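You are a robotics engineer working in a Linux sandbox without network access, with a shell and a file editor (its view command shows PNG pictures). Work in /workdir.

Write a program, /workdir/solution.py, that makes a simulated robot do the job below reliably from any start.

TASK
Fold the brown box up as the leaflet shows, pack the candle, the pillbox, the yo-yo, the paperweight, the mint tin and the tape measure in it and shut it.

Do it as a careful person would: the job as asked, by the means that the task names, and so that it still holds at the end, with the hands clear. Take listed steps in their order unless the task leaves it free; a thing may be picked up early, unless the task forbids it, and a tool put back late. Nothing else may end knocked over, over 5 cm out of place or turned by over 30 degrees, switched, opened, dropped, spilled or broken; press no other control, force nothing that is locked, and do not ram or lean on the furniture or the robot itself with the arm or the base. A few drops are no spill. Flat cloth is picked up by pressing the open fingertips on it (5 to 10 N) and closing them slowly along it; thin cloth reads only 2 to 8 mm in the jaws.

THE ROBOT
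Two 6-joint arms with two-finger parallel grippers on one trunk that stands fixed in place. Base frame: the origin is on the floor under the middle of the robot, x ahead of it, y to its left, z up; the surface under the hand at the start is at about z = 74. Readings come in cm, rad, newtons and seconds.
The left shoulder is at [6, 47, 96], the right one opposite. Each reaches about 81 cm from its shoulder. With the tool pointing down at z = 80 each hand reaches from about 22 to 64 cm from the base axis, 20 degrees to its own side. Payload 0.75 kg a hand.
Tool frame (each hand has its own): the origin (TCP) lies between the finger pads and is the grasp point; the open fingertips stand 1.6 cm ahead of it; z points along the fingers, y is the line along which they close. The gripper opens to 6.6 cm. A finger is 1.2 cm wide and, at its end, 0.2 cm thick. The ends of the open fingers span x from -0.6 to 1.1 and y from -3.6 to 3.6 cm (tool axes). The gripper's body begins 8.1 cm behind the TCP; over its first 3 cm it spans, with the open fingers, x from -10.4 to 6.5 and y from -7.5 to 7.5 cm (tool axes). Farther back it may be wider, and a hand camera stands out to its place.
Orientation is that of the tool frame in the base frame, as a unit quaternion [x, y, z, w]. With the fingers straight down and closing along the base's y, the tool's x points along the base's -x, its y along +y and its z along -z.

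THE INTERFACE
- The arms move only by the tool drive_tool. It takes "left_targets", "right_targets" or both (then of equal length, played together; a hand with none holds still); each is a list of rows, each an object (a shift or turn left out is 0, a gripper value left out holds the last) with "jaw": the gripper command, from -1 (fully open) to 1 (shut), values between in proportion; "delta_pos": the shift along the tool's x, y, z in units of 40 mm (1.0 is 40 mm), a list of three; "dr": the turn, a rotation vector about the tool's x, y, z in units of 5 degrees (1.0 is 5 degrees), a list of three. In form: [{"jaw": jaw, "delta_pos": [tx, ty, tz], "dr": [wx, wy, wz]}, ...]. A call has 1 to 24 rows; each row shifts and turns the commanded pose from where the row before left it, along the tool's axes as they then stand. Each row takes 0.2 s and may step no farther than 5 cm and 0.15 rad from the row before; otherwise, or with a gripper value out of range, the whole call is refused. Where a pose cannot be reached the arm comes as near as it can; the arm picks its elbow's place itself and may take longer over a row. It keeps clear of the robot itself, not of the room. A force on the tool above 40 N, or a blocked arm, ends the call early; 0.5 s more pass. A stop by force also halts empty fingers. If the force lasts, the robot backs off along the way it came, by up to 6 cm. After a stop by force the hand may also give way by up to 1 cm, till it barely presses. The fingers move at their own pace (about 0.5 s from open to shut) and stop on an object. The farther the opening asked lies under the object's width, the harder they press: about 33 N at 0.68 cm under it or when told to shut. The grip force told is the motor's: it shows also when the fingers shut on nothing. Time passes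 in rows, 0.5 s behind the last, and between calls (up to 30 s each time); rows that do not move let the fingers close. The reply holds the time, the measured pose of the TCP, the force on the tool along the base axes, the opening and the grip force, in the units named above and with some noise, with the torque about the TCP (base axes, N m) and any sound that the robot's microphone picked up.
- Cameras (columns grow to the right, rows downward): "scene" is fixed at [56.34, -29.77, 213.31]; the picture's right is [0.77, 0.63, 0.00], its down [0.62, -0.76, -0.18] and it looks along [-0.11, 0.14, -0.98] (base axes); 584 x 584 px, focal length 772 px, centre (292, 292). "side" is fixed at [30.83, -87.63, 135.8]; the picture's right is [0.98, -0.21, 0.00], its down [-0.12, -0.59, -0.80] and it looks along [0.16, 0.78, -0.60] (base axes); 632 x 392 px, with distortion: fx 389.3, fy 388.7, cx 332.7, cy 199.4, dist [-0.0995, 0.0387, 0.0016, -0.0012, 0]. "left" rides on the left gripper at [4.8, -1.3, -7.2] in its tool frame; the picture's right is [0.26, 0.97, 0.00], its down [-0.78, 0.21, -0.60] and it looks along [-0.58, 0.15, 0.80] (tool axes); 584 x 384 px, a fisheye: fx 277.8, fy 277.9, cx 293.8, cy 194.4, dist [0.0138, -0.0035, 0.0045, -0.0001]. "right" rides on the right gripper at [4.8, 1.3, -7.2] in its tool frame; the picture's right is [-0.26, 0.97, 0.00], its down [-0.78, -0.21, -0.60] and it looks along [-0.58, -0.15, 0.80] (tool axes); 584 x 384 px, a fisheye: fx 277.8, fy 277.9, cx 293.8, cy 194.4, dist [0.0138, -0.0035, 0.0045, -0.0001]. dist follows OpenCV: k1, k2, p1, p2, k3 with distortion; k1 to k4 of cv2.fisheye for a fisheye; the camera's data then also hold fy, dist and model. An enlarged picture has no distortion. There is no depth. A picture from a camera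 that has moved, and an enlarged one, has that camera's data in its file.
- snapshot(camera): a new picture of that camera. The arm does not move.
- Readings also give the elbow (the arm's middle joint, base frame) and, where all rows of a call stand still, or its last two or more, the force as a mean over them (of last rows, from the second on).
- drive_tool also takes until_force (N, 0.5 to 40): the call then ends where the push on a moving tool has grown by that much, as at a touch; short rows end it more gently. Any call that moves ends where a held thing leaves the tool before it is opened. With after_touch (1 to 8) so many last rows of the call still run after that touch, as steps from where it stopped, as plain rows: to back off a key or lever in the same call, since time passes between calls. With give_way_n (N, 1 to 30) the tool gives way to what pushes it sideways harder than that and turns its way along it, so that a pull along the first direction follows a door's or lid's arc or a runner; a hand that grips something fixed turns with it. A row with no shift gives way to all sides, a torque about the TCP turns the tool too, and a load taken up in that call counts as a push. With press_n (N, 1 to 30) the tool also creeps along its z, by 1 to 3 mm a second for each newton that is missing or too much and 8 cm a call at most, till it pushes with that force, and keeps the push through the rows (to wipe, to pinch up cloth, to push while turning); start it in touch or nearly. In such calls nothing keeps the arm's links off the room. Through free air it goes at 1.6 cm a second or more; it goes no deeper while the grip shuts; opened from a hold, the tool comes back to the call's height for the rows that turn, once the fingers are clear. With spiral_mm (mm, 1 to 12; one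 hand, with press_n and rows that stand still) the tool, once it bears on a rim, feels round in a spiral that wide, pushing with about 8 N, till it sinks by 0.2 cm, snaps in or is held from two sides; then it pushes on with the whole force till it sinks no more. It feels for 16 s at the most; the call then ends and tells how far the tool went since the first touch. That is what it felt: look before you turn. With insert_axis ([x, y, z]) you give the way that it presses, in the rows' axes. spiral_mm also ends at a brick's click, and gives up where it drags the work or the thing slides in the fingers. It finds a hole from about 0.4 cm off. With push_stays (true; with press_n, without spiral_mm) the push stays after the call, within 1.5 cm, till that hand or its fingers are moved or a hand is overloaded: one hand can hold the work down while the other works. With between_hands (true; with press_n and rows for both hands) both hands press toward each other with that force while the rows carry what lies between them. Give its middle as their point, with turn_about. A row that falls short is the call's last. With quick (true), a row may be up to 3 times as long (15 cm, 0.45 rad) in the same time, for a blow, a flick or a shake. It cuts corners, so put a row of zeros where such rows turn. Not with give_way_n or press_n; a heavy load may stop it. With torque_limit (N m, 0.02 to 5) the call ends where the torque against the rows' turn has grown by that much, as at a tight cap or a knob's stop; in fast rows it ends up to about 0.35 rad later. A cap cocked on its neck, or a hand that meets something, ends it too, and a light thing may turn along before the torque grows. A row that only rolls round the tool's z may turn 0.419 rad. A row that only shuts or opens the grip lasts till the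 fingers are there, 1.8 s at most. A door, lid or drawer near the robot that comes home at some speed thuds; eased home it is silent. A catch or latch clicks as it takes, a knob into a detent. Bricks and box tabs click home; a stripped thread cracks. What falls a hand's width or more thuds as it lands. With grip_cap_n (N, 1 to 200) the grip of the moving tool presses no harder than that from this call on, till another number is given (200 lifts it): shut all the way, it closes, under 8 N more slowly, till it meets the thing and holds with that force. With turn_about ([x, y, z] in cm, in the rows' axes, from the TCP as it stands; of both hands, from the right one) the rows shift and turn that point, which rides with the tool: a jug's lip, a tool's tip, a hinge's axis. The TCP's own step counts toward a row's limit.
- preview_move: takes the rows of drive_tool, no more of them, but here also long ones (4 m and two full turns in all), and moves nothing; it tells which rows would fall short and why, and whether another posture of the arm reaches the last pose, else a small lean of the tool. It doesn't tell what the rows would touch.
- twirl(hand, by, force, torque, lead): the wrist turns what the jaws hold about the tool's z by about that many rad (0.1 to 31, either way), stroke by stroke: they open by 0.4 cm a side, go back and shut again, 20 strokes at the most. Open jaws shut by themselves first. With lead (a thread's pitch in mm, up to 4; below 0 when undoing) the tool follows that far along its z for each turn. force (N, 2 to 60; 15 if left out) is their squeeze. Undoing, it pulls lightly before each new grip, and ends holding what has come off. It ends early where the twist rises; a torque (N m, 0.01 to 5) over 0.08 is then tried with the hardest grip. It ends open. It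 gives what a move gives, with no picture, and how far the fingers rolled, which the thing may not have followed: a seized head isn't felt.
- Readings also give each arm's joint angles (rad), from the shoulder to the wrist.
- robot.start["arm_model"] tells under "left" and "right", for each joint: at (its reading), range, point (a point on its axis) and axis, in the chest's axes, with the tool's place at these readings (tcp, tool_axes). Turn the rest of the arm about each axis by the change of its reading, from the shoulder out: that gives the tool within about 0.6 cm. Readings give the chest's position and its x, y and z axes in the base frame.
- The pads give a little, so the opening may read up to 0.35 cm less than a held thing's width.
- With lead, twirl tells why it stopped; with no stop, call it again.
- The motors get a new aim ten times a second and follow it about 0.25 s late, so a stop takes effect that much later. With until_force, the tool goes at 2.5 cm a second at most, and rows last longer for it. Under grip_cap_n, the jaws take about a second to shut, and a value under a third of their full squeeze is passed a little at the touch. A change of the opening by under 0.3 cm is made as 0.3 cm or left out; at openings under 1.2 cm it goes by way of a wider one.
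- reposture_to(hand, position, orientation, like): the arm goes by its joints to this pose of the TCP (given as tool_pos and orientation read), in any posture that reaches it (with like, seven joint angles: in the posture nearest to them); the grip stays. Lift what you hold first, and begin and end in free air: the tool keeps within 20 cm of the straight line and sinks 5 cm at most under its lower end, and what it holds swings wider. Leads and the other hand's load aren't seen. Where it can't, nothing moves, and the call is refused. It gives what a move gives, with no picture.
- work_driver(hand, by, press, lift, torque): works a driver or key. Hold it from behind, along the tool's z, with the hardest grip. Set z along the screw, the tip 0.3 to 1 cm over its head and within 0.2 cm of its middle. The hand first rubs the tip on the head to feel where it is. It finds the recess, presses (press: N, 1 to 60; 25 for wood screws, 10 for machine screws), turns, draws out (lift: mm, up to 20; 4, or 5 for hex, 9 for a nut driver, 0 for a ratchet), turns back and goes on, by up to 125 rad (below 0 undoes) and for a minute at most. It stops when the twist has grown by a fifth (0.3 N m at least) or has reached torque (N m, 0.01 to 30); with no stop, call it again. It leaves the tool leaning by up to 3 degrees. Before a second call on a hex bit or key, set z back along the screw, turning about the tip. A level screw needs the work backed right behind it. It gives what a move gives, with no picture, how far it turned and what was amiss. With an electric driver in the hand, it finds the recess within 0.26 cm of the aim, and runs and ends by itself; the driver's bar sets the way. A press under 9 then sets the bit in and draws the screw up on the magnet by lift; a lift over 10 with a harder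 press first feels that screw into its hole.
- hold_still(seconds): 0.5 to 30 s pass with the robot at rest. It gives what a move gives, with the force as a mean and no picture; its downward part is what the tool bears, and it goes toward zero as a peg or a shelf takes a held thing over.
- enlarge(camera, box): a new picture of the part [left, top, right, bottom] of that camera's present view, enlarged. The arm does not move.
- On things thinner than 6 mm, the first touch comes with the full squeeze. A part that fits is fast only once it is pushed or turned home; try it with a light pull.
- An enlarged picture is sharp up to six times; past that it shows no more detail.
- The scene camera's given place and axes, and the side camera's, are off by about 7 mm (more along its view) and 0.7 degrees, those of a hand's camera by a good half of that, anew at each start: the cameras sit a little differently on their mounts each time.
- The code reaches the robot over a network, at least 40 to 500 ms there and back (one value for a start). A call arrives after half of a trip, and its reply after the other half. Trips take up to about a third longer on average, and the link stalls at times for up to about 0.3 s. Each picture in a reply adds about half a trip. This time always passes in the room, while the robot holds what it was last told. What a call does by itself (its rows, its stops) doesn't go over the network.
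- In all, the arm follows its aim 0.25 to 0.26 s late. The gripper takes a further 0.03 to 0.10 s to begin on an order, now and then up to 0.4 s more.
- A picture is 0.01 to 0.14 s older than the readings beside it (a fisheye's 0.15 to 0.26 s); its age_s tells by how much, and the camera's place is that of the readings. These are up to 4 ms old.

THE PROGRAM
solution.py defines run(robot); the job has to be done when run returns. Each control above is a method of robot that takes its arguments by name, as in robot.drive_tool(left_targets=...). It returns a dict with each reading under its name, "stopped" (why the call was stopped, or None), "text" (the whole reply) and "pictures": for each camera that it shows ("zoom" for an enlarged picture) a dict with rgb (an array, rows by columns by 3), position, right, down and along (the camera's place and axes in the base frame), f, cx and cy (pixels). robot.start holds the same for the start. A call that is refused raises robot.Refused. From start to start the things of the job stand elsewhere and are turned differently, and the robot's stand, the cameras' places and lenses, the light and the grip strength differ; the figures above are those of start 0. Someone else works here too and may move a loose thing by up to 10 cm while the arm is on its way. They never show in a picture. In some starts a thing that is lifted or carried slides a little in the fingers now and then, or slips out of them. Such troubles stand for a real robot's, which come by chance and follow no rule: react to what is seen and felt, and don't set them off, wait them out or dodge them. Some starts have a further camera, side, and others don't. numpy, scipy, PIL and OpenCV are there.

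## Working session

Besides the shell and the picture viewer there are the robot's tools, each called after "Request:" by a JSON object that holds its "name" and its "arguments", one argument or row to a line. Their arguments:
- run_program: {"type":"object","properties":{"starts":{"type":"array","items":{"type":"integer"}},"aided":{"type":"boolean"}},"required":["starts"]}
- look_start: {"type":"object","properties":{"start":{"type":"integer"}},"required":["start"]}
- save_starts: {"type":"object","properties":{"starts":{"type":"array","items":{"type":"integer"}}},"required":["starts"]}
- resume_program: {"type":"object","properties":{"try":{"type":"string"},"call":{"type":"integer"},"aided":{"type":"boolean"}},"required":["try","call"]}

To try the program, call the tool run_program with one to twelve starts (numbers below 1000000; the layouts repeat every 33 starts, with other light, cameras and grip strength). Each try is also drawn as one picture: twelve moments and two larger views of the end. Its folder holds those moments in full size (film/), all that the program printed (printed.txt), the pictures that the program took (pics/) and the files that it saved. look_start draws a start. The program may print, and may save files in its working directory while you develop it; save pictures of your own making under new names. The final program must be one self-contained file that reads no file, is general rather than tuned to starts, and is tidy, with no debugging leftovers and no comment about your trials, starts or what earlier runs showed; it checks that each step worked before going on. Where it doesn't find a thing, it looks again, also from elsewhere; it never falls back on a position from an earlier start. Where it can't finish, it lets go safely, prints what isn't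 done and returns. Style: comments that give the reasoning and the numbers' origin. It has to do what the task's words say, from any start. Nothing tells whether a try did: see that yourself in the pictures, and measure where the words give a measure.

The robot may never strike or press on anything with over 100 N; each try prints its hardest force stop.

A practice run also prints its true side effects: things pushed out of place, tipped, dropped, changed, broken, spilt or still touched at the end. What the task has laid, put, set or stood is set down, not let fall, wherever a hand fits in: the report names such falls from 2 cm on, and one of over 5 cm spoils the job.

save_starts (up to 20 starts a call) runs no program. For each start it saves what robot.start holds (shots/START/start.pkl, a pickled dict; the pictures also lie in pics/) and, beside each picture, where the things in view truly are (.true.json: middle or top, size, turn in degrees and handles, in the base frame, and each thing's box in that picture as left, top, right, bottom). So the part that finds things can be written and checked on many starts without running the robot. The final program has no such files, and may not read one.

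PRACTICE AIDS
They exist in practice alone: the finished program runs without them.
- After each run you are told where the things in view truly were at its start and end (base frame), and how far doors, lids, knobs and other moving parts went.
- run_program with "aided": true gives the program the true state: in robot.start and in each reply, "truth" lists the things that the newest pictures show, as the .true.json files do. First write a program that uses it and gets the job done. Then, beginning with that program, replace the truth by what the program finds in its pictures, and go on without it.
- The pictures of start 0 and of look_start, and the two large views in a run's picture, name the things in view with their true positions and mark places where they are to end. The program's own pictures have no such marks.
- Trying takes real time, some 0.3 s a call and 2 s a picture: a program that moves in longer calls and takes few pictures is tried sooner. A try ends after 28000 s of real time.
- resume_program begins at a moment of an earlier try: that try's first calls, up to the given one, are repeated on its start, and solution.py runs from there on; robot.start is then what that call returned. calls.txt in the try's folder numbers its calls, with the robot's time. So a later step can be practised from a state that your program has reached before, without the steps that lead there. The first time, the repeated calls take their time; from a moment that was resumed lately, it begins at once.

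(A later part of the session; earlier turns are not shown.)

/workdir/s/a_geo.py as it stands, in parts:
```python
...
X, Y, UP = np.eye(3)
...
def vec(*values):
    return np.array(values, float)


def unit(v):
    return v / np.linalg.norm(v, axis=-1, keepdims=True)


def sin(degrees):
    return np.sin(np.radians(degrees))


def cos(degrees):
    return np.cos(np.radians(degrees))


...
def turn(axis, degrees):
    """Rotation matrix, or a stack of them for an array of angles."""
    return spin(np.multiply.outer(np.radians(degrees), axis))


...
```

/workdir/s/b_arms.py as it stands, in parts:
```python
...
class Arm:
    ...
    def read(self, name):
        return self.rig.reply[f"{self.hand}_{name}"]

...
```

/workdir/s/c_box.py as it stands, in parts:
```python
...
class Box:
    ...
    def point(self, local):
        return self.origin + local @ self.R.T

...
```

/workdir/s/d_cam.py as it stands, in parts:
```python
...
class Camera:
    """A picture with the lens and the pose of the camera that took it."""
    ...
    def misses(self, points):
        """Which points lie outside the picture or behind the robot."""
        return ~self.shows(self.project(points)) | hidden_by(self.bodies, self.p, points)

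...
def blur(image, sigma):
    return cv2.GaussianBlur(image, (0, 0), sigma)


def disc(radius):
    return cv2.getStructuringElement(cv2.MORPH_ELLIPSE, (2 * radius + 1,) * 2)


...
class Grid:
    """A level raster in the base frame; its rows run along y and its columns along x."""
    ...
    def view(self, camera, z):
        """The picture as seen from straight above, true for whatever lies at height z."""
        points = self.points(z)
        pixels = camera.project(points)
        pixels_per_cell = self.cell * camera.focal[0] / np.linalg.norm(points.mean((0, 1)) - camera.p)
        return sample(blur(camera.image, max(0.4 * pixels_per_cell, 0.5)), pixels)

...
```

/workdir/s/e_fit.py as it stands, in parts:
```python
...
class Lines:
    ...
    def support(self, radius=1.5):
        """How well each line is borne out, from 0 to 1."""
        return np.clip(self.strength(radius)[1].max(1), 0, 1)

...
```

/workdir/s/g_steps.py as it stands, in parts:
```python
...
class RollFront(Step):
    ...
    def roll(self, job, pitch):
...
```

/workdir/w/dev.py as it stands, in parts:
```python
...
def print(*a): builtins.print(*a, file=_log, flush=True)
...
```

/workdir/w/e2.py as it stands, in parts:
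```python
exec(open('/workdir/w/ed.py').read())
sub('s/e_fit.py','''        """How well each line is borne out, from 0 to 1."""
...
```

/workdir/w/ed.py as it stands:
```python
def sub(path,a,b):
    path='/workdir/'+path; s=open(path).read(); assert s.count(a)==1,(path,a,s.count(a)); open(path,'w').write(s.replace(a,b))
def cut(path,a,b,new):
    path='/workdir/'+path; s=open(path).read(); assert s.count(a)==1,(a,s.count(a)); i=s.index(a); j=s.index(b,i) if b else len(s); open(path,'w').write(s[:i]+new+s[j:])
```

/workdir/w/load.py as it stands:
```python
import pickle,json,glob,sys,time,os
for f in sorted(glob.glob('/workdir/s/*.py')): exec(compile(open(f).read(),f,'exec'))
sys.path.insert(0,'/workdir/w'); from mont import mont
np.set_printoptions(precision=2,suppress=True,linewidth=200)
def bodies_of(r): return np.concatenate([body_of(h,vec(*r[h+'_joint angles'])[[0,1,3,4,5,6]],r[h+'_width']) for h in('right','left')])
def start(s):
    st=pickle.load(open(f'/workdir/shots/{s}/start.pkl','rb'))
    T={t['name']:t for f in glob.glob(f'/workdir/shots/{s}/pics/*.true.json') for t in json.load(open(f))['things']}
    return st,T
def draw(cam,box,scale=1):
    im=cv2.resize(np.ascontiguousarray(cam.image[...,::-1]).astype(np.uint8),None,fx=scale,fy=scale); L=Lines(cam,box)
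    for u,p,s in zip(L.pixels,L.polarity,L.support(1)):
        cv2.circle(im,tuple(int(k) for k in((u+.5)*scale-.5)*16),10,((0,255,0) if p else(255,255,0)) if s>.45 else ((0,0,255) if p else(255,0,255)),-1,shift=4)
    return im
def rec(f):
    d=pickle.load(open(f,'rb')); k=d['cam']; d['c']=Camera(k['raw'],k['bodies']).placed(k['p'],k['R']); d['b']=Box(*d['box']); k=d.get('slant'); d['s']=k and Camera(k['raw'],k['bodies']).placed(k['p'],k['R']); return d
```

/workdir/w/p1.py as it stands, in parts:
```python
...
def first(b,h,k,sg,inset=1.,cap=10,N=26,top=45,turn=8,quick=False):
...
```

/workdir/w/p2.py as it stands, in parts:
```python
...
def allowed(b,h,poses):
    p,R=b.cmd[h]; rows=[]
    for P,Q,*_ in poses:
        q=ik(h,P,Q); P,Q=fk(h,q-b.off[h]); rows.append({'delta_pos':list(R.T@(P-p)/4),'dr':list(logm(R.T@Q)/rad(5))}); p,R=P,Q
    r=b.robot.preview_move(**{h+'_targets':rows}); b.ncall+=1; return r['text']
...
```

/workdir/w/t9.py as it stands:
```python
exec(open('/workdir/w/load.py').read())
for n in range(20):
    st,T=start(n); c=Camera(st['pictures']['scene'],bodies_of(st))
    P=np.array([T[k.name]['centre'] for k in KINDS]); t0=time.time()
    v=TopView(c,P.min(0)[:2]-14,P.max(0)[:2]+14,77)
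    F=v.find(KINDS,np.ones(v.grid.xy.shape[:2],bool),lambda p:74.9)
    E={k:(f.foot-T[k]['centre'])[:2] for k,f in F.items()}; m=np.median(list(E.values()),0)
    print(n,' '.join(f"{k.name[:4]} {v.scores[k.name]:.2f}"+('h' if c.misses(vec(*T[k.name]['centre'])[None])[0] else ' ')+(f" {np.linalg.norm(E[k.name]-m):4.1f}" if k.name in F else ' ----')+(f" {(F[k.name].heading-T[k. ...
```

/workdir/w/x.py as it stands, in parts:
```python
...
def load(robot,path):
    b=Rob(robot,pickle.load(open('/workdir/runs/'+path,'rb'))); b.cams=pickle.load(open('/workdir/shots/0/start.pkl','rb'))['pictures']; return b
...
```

View /workdir/start0/pics/000_scene.png

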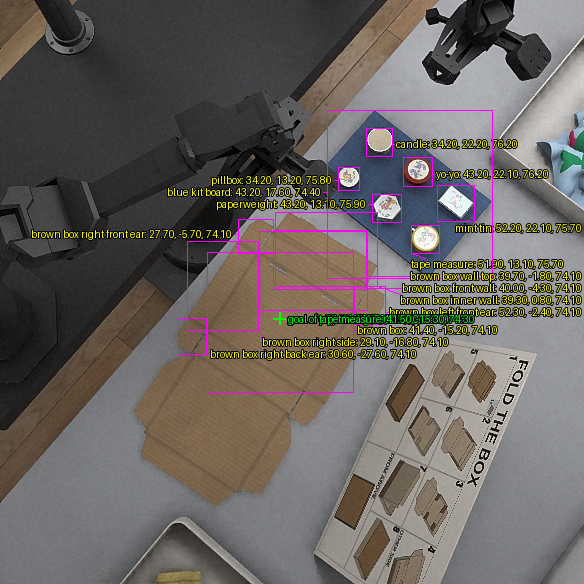

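```bash
cd /workdir; cat > w/q.py <<'E'
exec(open('/workdir/w/load.py').read())
for n in range(20):
    st,T=start(n)
    if n<1:
        for k in KINDS: print(T[k.name])
        print([ (k,v) for k,v in T.items() if 'goal' in k or 'board' in k])
    print(n,' '.join(f"{k.name[:4]} {T[k.name]['centre'][0]:.0f},{T[k.name]['centre'][1]:.0f} {T[k.name]['yaw']:.0f}" for k in KINDS), len({str([T[k.name]['size'] for k in KINDS])}), [T[k.name]['size'] for k in KINDS]==[start(0)[1][k.name]['size'] for k in KINDS])
E
python3 w/q.py
```

```text
{'name': 'pillbox', 'centre': [34.2, 13.2, 75.8], 'size': [3.9, 3.9, 1.8], 'yaw': -90.0, 'tilt': 0, 'foot_top_z': [74.9, 76.7], 'box': [191, -5, 227, 28]}
{'name': 'candle', 'centre': [34.2, 22.2, 76.2], 'size': [4.6, 4.6, 2.6], 'yaw': -90.0, 'tilt': 0, 'foot_top_z': [74.9, 77.5], 'box': [253, 8, 294, 44]}
{'name': 'mint tin', 'centre': [52.2, 22.1, 75.7], 'size': [4.2, 5.6, 1.7], 'yaw': -90.0, 'tilt': 0, 'foot_top_z': [74.9, 76.6], 'box': [225, 125, 260, 169]}
{'name': 'tape measure', 'centre': [51.9, 13.1, 75.7], 'size': [5.0, 5.5, 1.7], 'yaw': -90.0, 'tilt': 0, 'foot_top_z': [74.9, 76.6], 'box': [169, 112, 201, 132]}
{'name': 'yo-yo', 'centre': [43.2, 22.1, 76.2], 'size': [5.0, 5.0, 2.6], 'yaw': -90.0, 'tilt': 0, 'foot_top_z': [74.9, 77.5], 'box': [235, 71, 276, 111]}
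{'name': 'paperweight', 'centre': [43.2, 13.1, 75.9], 'size': [5.2, 4.5, 2.0], 'yaw': -90.0, 'tilt': 0, 'foot_top_z': [74.9, 76.9], 'box': [174, 55, 216, 95]}
[('blue kit board', {'name': 'blue kit board', 'centre': [43.2, 17.6, 74.4], 'size': [19.0, 28.0, 0.9], 'yaw': -90.0, 'tilt': 0, 'foot_top_z': [74.0, 74.9], 'box': [158, -35, 330, 183]})]
0 pill 34,13 -90 cand 34,22 -90 mint 52,22 -90 tape 52,13 -90 yo-y 43,22 -90 pape 43,13 -90 1 True
1 pill 52,26 95 cand 52,17 95 mint 34,15 95 tape 34,24 95 yo-y 43,16 95 pape 42,25 95 1 True
2 pill 66,31 96 cand 67,22 96 mint 49,21 96 tape 48,30 96 yo-y 58,22 96 pape 57,30 96 1 True
3 pill 45,8 140 cand 52,2 140 mint 41,-12 140 tape 34,-6 140 yo-y 46,-5 140 pape 40,1 140 1 True
4 pill 35,8 -84 cand 34,17 -84 mint 52,19 -84 tape 53,10 -84 yo-y 43,18 -84 pape 44,9 -84 1 True
5 pill 34,13 -89 cand 34,22 -89 mint 52,23 -89 tape 52,14 -89 yo-y 43,23 -89 pape 43,14 -89 1 True
6 pill 34,16 -98 cand 35,25 -98 mint 53,22 -98 tape 52,13 -98 yo-y 44,24 -98 pape 43,15 -98 1 True
7 pill 35,17 -92 cand 35,26 -92 mint 53,25 -92 tape 52,16 -92 yo-y 44,26 -92 pape 44,16 -92 1 True
8 pill 35,14 -88 cand 35,23 -88 mint 53,24 -88 tape 53,15 -88 yo-y 44,24 -88 pape 44,15 -88 1 True
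9 pill 42,18 -88 cand 42,27 -88 mint 60,27 -88 tape 60,18 -88 yo-y 51,27 -88 pape 51,18 -88 1 True
10 pill 34,13 -88 cand 34,22 -88 mint 52,23 -88 tape 52,14 -88 yo-y 43,22 -88 pape 43,13 -88 1 True
11 pill 35,6 -88 cand 35,15 -88 mint 53,16 -88 tape 53,7 -88 yo-y 44,16 -88 pape 44,6 -88 1 True
12 pill 45,4 -81 cand 43,13 -81 mint 61,16 -81 tape 62,7 -81 yo-y 52,14 -81 pape 53,5 -81 1 True
13 pill 30,16 -98 cand 32,25 -98 mint 49,23 -98 tape 48,14 -98 yo-y 40,24 -98 pape 39,15 -98 1 True
14 pill 36,20 -90 cand 36,29 -90 mint 54,29 -90 tape 53,20 -90 yo-y 44,29 -90 pape 44,20 -90 1 True
15 pill 37,27 -176 cand 46,27 -176 mint 47,9 -176 tape 38,9 -176 yo-y 46,18 -176 pape 38,18 -176 1 True
16 pill 59,24 83 cand 58,15 83 mint 40,17 83 tape 41,26 83 yo-y 49,16 83 pape 50,25 83 1 True
17 pill 32,41 176 cand 41,40 176 mint 40,22 176 tape 31,23 176 yo-y 40,32 176 pape 32,32 176 1 True
18 pill 40,4 -88 cand 39,13 -88 mint 57,14 -88 tape 58,5 -88 yo-y 48,14 -88 pape 49,4 -88 1 True
19 pill 38,26 172 cand 47,24 172 mint 44,7 172 tape 35,8 172 yo-y 45,16 172 pape 36,17 172 1 True
```

```bash
cd /workdir; cp -r s w/s_bak10; cat > s/h_pack.py <<'E'


# -------------------------------------------------------------------------------------- finding the things

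def regular(count, radius):
    """Corners of a regular polygon with a side facing along x; `radius` is that of its inscribed circle."""
    angles = (np.arange(count) + 0.5) * 360 / count
    return np.c_[cos(angles), sin(angles)] * radius / cos(180 / count)


def trace(corners, spacing):
    """Points along a counter-clockwise polygon, and the outward normal at each."""
    points, normals = [], []
    for a, b in zip(corners, np.roll(corners, -1, 0)):
        count = int(np.linalg.norm(b - a) / spacing) + 1
        points += [a + (b - a) * (k + 0.5) / count for k in range(count)]
        normals += [unit(vec(b[1] - a[1], a[0] - b[0]))] * count
    return np.array(points), np.array(normals)


class Kind(NamedTuple):
    """One of the things to pack, with its measured size. The fingers close along its x, across its width."""
    name: str
    width: float
    length: float
    height: float
    face: np.ndarray        # outline of the pale part of its top
    period: float           # turn after which that outline looks the same; 0 for a round one
    ring: Optional[tuple]   # a coloured ring round the face: its high and low colour channel, their log ratio
    cell: tuple             # its place on the box's floor


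# The cells leave about 1 cm between neighbours and to the lid's wings, and 2 cm for a finger between the rows
# and along the front and the back. The tape measure's length allows for its tab at either end.
KINDS = (Kind("candle", 4.6, 4.6, 2.6, regular(24, 2.35), 0, None, (-0.2, -4.0)),
         Kind("pillbox", 3.9, 3.9, 1.8, regular(24, 1.93), 0, None, (-6.4, 3.0)),
         Kind("yo-yo", 5.0, 5.0, 2.6, regular(24, 1.98), 0, (0, 1, 0.45), (-0.9, 2.7)),
         Kind("paperweight", 4.5, 5.2, 2.0, regular(6, 2.22), 60, None, (-5.9, -3.3)),
         Kind("mint tin", 4.2, 5.6, 1.7, regular(4, 1) * (2.05, 2.75), 180, None, (5.7, -3.5)),
         Kind("tape measure", 5.0, 6.0, 1.7, regular(24, 2.28), 0, (1, 2, 0.45), (5.5, 2.7)))


class Thing(NamedTuple):
    kind: Kind
    foot: np.ndarray        # middle of its underside
    heading: float          # direction of its x

    def rim(self):
        """Points round the edge of its top."""
        face = self.kind.face
        edge = trace(face * self.kind.width / 2 / face[:, 0].max(), 0.7)[0]
        return self.foot + self.kind.height * UP + edge @ turn(UP, self.heading).T[:2]


class TopView:
    """A picture laid flat at the height of the things' tops, in which their pale faces are sought."""
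    CELL, REACH = 0.125, 30     # the templates reach so many cells from their middle

    def __init__(self, camera, low, high, z):
        self.camera, self.grid, self.z = camera, Grid(low, high, self.CELL), z
        self.log = np.log(blur(self.grid.view(camera, z), 0.7) + 8)
        # Every face is bluer than what lies round it, be that board, table, card or its own ring.
        slope = np.dstack(np.gradient(self.log[..., 2], self.CELL)[::-1])
        self.slope = slope / (cv2.dilate(np.linalg.norm(slope, axis=-1), disc(2)) + 0.25)[..., None]

    def correlate(self, image, points, weights=1.0):
        """At every cell the weighted mean of the image at these points round it."""
        kernel = np.zeros((2 * self.REACH + 1,) * 2, np.float32)
        cells = np.round(points / self.CELL).astype(int) + self.REACH
        np.add.at(kernel, (cells[:, 1], cells[:, 0]), weights / len(points))
        return cv2.filter2D(np.ascontiguousarray(image, np.float32), -1, kernel, borderType=cv2.BORDER_CONSTANT)

    def match(self, kind):
        """For every cell how well the kind's outline fits there, up to 1, and at which heading it does."""
        headings, outline, scores = np.arange(0, kind.period or 1, 5), trace(kind.face, 0.05), []
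        for heading in headings:
            points, normals = (k @ turn(UP, heading)[:2, :2].T for k in outline)
            scores.append(-sum(self.correlate(self.slope[..., k], points, normals[:, k]) for k in (0, 1)))
        score = np.max(scores, 0)
        if kind.ring:
            high, low, ratio = kind.ring
            coloured = np.clip((self.log[..., high] - self.log[..., low] - ratio) / 0.2, 0, 1)
            score = score * np.clip(2 * self.correlate(coloured, outline[0] + 0.2 * outline[1]), 0, 1)
        return score, headings[np.argmax(scores, 0)]

    def find(self, kinds, allowed, support):
        """The things that show, by name; `support` gives the height of the surface under a point."""
        matches = {kind.name: self.match(kind) for kind in kinds}
        free, found, kinds = allowed.copy(), {}, list(kinds)
        while kinds:
            # A ring's colour is the surest sign, so those things are given their places first.
            kind = max(kinds, key=lambda k: (matches[k.name][0] * free).max() + bool(k.ring))
            kinds = [other for other in kinds if other is not kind]
            score, heading = matches[kind.name]
            cell = np.unravel_index((score * free).argmax(), free.shape)
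            self.scores = {**getattr(self, "scores", {}), kind.name: (score * free).max()}
            if score[cell] * free[cell] > 0.42:
                seen = vec(*self.grid.xy[cell], self.z)
                free &= np.linalg.norm(self.grid.xy - seen[:2], axis=-1) > 3.2
                sight, foot = seen - self.camera.p, support(seen)
                middle = self.camera.p + sight * (foot + kind.height - self.camera.p[2]) / sight[2]
                found[kind.name] = Thing(kind, vec(*middle[:2], foot), heading[cell])
        return found
E
python3 w/t9.py
```

```text
0 cand 0.74   0.1 pill 0.82   0.1 yo-y 0.86   0.0 pape 0.81   0.1 -30 mint 0.70   0.2   0 tape 0.37  ---- 0.5
1 cand 0.79   0.1 pill 0.79   0.2 yo-y 0.83h  0.1 pape 0.77   0.1 -30 mint 0.47h  0.1   0 tape 0.50   0.3 0.6
2 cand 0.77   0.1 pill 0.78   0.2 yo-y 0.41  ---- pape 0.75   0.1  29 mint 0.70   0.2  -1 tape 0.46   0.3 0.6
3 cand 0.80   0.1 pill 0.76   0.1 yo-y 0.83   0.1 pape 0.77   0.0 -30 mint 0.57   0.2   0 tape 0.51   0.3 0.7
4 cand 0.73   0.1 pill 0.79   0.2 yo-y 0.81   0.1 pape 0.78   0.0  29 mint 0.55   0.2  -1 tape 0.45   0.3 0.6
5 cand 0.72   0.1 pill 0.86   0.2 yo-y 0.88   0.1 pape 0.82   0.0  29 mint 0.66   0.1  -1 tape 0.50   0.3 0.5
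6 cand 0.71  20.2 pill 0.80h  0.0 yo-y 0.50   0.2 pape 0.72   0.1 -27 mint 0.69   0.1  -2 tape 0.30  ---- 0.7
7 cand 0.77   0.0 pill 0.79   0.0 yo-y 0.85   0.1 pape 0.78   0.1  27 mint 0.67   0.1   2 tape 0.43   0.2 0.7
8 cand 0.78  20.2 pill 0.86   0.1 yo-y 0.87   0.0 pape 0.83   0.1  28 mint 0.62   0.2  -2 tape 0.21  ---- 0.7
9 cand 0.74   0.0 pill 0.61h  0.1 yo-y 0.80   0.2 pape 0.75   0.0  28 mint 0.65   0.0  -2 tape 0.44   0.4 0.7
10 cand 0.73  19.9 pill 0.82   0.0 yo-y 0.78   0.0 pape 0.75   0.1  28 mint 0.70   0.1  -2 tape 0.34  ---- 0.6
11 cand 0.76  20.0 pill 0.82   0.1 yo-y 0.83   0.0 pape 0.83   0.2  28 mint 0.62   0.2  -2 tape 0.34  ---- 0.6
12 cand 0.73  19.9 pill 0.83   0.1 yo-y 0.78   0.1 pape 0.79   0.0 -29 mint 0.69   0.0   1 tape 0.41  ---- 0.7
13 cand 0.73  20.0 pill 0.82   0.3 yo-y 0.60   0.0 pape 0.72   0.1  28 mint 0.73   0.2  -2 tape 0.36  ---- 0.7
14 cand 0.77   0.1 pill 0.82   0.1 yo-y 0.79   0.1 pape 0.79   0.0 -30 mint 0.71   0.3   0 tape 0.38  ---- 0.5
15 cand 0.73h 20.3 pill 0.78   0.0 yo-y 0.75   0.0 pape 0.82   0.1 -29 mint 0.63   0.0   1 tape 0.28  ---- 0.7
16 cand 0.80   0.2 pill 0.80   0.0 yo-y 0.85   0.1 pape 0.79   0.0 -28 mint 0.58   0.1   2 tape 0.46   0.4 0.7
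17 cand 0.76   0.1 pill 0.79   0.2 yo-y 0.86   0.0 pape 0.82   0.1  29 mint 0.55   0.1   4 tape 0.00  ---- 0.7
18 cand 0.73h 19.9 pill 0.86   0.0 yo-y 0.83h  0.1 pape 0.79   0.1  28 mint 0.62   0.1  -2 tape 0.37  ---- 0.7
19 cand 0.74   0.1 pill 0.77   0.0 yo-y 0.70   0.1 pape 0.76   0.0 -27 mint 0.64h  0.2   3 tape 0.00h ---- 0.7
```

```bash
cd /workdir; cat > w/q.py <<'E'
exec(open('/workdir/w/load.py').read())
rows=[]
for k in (KINDS[5],KINDS[0],KINDS[2],KINDS[1]):
    row=[]
    for n in (0,2,6,8,10,11,13,15,17,19):
        st,T=start(n); c=Camera(st['pictures']['scene'],bodies_of(st)); P=vec(*T[k.name]['centre'])
        b=T[k.name]; g=Grid(P[:2]-5,P[:2]+5,.08); row.append(g.view(c,P[2]+k.height/2)[:124,:124])
    rows.append(np.hstack(row))
cv2.imwrite('w/m.png',np.vstack(rows)[...,::-1])
E
python3 w/q.py; ls runs/043_start0/pics | tail -30 | tr '\n' ' '
```

```text
866_scene.json 866_scene.png 872_scene.json 872_scene.png 873_scene.json 873_scene.png 891_scene.json 891_scene.png 892_scene.json 892_scene.png 911_scene.json 911_scene.png 912_scene.json 912_scene.png 927_scene.json 927_scene.png 928_scene.json 928_scene.png 946_scene.json 946_scene.png 947_scene.json 947_scene.png 964_scene.json 964_scene.png 965_scene.json 965_scene.png 983_scene.json 983_scene.png 984_scene.json 984_scene.png [ WARN:0@0.642] global loadsave.cpp:1063 imwrite_ Unsupported depth image for selected encoder is fallbacked to CV_8U.
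```

View /workdir/w/m.png

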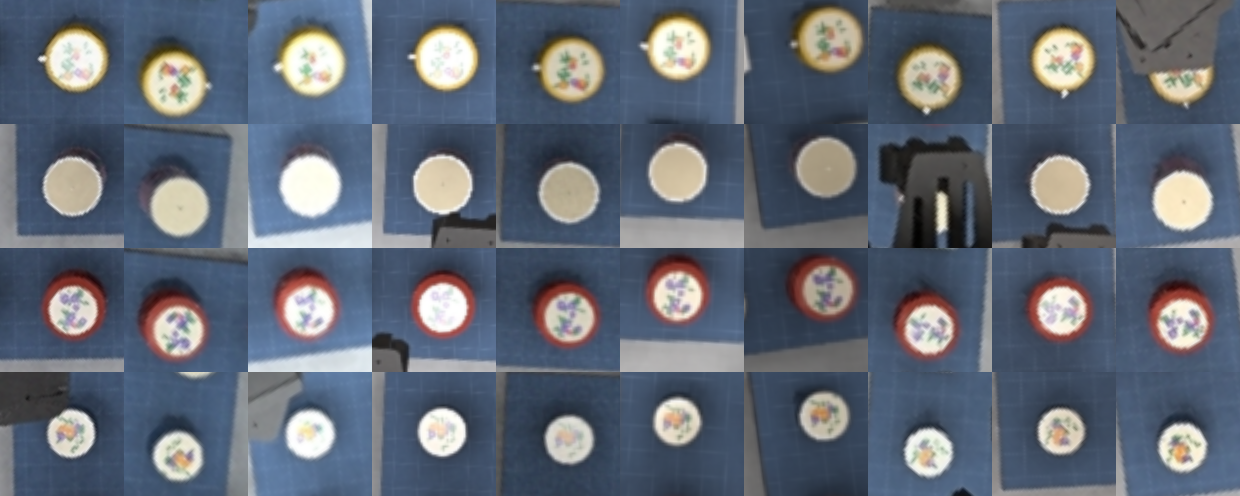

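```bash
cd /workdir; cat > w/q.py <<'E'
exec(open('/workdir/w/load.py').read())
R=[k for k in KINDS if not k.period]; out={k.name:[] for k in R}
for n in range(20):
    st,T=start(n); c=Camera(st['pictures']['scene'],bodies_of(st))
    for k in R:
        P=vec(*T[k.name]['centre']); 
        if c.misses(P[None])[0]: continue
        v=TopView(c,P[:2]-7,P[:2]+7,P[2]+k.height/2); k0=k._replace(ring=None); s=v.match(k0)[0]; s=s*(np.linalg.norm(v.grid.xy-P[:2],axis=-1)<3); cell=np.unravel_index(s.argmax(),s.shape)
        r=np.linalg.norm(v.grid.xy-v.grid.xy[cell],axis=-1); L=v.log
        tex=np.abs(L-blur(L,4)).mean(-1)[(r<1.3)].mean()
        yel=cv2.dilate(L[...,1]-L[...,2],disc(1))[(r>2.25)&(r<2.45)]; red=(L[...,0]-L[...,1])[(r>2.1)&(r<2.3)]
        out[k.name].append([s.max(),tex,np.median(yel),np.median(red)]+[v.match(o._replace(ring=None))[0][r<.6].max() for o in KINDS])
for k,a in out.items(): a=np.array(a); print(k,len(a)); print(a.min(0).round(3)); print(a.max(0).round(3)); print(np.sort(a[:,1]*100))
E
python3 w/q.py
```

```text
candle 18
[ 0.67  0.   -0.01 -0.01  0.67  0.18  0.19  0.49  0.17  0.41]
[0.8  0.01 0.07 0.08 0.8  0.26 0.28 0.64 0.27 0.71]
[0.45 0.53 0.6  0.62 0.63 0.68 0.69 0.73 0.79 0.8  0.83 0.84 0.9  0.97 1.   1.01 1.09 1.11]
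pillbox 18
[ 0.75  0.06 -0.23 -0.19  0.1   0.75  0.65  0.11 -0.01  0.15]
[ 0.84  0.14 -0.16 -0.08  0.23  0.84  0.85  0.23  0.1   0.24]
[ 6.4   6.49  6.93  7.04  8.74  8.83  9.27  9.31  9.48  9.61 10.11 10.23 10.28 12.06 12.12 12.23 12.52 13.48]
yo-yo 18
[ 0.78  0.04 -0.01  0.42  0.08  0.72  0.78  0.12  0.01  0.28]
[0.88 0.14 0.13 0.7  0.52 0.81 0.88 0.46 0.21 0.53]
[ 4.28  4.54  7.04  7.68  8.44  8.52  8.71  8.76  9.26 10.07 10.16 10.2  11.13 11.99 13.51 13.57 14.24 14.48]
tape measure 19
[0.65 0.02 0.24 0.02 0.66 0.32 0.39 0.6  0.2  0.65]
[0.8  0.13 0.45 0.17 0.78 0.44 0.5  0.71 0.29 0.8 ]
[ 2.26  3.9   5.8   5.93  6.22  8.45  8.7   9.2   9.41  9.48  9.56 10.13 10.32 10.37 12.   12.8  12.86 12.94 13.39]
```

```bash
cd /workdir; cat > w/q.py <<'E'
exec(open('/workdir/w/ed.py').read())
f='s/h_pack.py'
sub(f,"""    ring: Optional[tuple]   # a coloured ring round the face: its high and low colour channel, their log ratio
""","""    marks: tuple            # whether the face is printed and whether it has a red ring: 1 yes, -1 no, 0 either
""")
cut(f,'KINDS = (','\n\nclass Thing','''KINDS = (Kind("candle", 4.6, 4.6, 2.6, regular(24, 2.35), 0, (-1, 0), (-0.2, -4.0)),
         Kind("pillbox", 3.9, 3.9, 1.8, regular(24, 1.93), 0, (1, -1), (-6.4, 3.0)),
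         Kind("yo-yo", 5.0, 5.0, 2.6, regular(24, 1.98), 0, (1, 1), (-0.9, 2.7)),
         Kind("paperweight", 4.5, 5.2, 2.0, regular(6, 2.22), 60, (1, -1), (-5.9, -3.3)),
         Kind("mint tin", 4.2, 5.6, 1.7, regular(4, 1) * (2.05, 2.75), 180, (1, -1), (5.7, -3.5)),
         Kind("tape measure", 5.0, 6.0, 1.7, regular(24, 2.28), 0, (1, -1), (5.5, 2.7)))
''')
cut(f,'        self.log = np.log','\n    def correlate','''        log = np.log(blur(self.grid.view(camera, z), 0.7) + 8)
        # Every face is bluer than what lies round it, be that board, table, card or its own ring.
        slope = np.dstack(np.gradient(log[..., 2], self.CELL)[::-1])
        self.slope = slope / (cv2.dilate(np.linalg.norm(slope, axis=-1), disc(2)) + 0.25)[..., None]
        # The plain candle mottles by under 0.011 and the prints by over 0.022. Card is 0.3 redder than green,
        # the yo-yo's ring 0.42 or more.
        mottle = blur(abs(blur(log, 1) - blur(log, 4)).mean(-1), 4)
        ring = self.correlate(log[..., 0] - log[..., 1], trace(regular(24, 2.2), 0.05)[0])
        self.marks = np.dstack([(mottle - 0.016) / (mottle + 0.016), np.clip((ring - 0.38) / 0.15, -1, 1)])
''')
cut(f,'        score = np.max(scores, 0)\n','\n    def find','''        return np.max(scores, 0) * (1 - 0.15 * (sum(map(abs, kind.marks)) - self.marks @ kind.marks)), headings[np.argmax(scores, 0)]
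''')
sub(f,"""            # A ring's colour is the surest sign, so those things are given their places first.
            kind = max(kinds, key=lambda k: (matches[k.name][0] * free).max() + bool(k.ring))
""","""            kind = max(kinds, key=lambda k: (matches[k.name][0] * free).max())      # the surest match goes first
""")
E
python3 w/q.py; python3 w/t9.py
```

```text
0 cand 0.67   0.1 pill 0.78   0.1 yo-y 0.81   0.0 pape 0.77   0.1 -30 mint 0.62   0.2   0 tape 0.69   0.4 0.5
1 cand 0.69   0.1 pill 0.75   0.2 yo-y 0.79h  0.1 pape 0.74   0.1 -30 mint 0.44h  0.1   0 tape 0.69   0.3 0.7
2 cand 0.67   0.2 pill 0.74   0.2 yo-y 0.67   0.0 pape 0.71   0.2  29 mint 0.65   0.1  -1 tape 0.67   0.3 0.7
3 cand 0.73   0.1 pill 0.73   0.1 yo-y 0.79   0.1 pape 0.74   0.0 -30 mint 0.54   0.2   0 tape 0.70   0.3 0.8
4 cand 0.69   0.1 pill 0.76   0.2 yo-y 0.77   0.1 pape 0.75   0.1  29 mint 0.52   0.1  -1 tape 0.62   0.4 0.7
5 cand 0.65   0.1 pill 0.81   0.2 yo-y 0.78   0.1 pape 0.76   0.0  29 mint 0.61   0.1  -1 tape 0.70   0.4 0.5
6 cand 0.62   0.1 pill 0.74h  0.0 yo-y 0.68   0.1 pape 0.67   0.1 -27 mint 0.64   0.1  -2 tape 0.61   0.4 0.7
7 cand 0.71   0.0 pill 0.74   0.0 yo-y 0.82   0.1 pape 0.74   0.1  27 mint 0.63   0.1   2 tape 0.70   0.2 0.7
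8 cand 0.63   0.0 pill 0.79   0.1 yo-y 0.77   0.0 pape 0.76   0.1  28 mint 0.53   0.2  -2 tape 0.69   0.3 0.7
9 cand 0.64   0.1 pill 0.59h  0.2 yo-y 0.77   0.2 pape 0.72   0.0  28 mint 0.62   0.0  -2 tape 0.62   0.5 0.7
10 cand 0.58   0.0 pill 0.75   0.1 yo-y 0.77   0.1 pape 0.71   0.1  28 mint 0.65   0.1  -2 tape 0.69   0.1 0.7
11 cand 0.71   0.1 pill 0.78   0.1 yo-y 0.78   0.1 pape 0.78   0.1  28 mint 0.58   0.2  -2 tape 0.71   0.1 0.7
12 cand 0.63   0.0 pill 0.78   0.1 yo-y 0.80   0.1 pape 0.74   0.0 -29 mint 0.64   0.0   1 tape 0.68   0.2 0.7
13 cand 0.62   0.2 pill 0.78   0.3 yo-y 0.74   0.1 pape 0.68   0.1  28 mint 0.68   0.2  -2 tape 0.65   0.5 0.7
14 cand 0.68   0.1 pill 0.78   0.1 yo-y 0.75   0.1 pape 0.75   0.0 -30 mint 0.67   0.3   0 tape 0.64   0.1 0.5
15 cand 0.29h ---- pill 0.74   0.0 yo-y 0.75   0.0 pape 0.75   0.1 -29 mint 0.59   0.0   1 tape 0.71   0.3 0.7
16 cand 0.72   0.2 pill 0.76   0.0 yo-y 0.81   0.1 pape 0.76   0.1 -28 mint 0.53   0.1   2 tape 0.73   0.4 0.7
17 cand 0.70   0.1 pill 0.75   0.2 yo-y 0.79   0.1 pape 0.74   0.1  29 mint 0.51   0.2   4 tape 0.70   0.3 0.7
18 cand 0.28h ---- pill 0.81   0.0 yo-y 0.78h  0.1 pape 0.75   0.1  28 mint 0.58   0.1  -2 tape 0.68   0.2 0.7
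19 cand 0.65   0.1 pill 0.73   0.1 yo-y 0.79   0.1 pape 0.72   0.0 -27 mint 0.57h  0.2   3 tape 0.40h ---- 0.7
```

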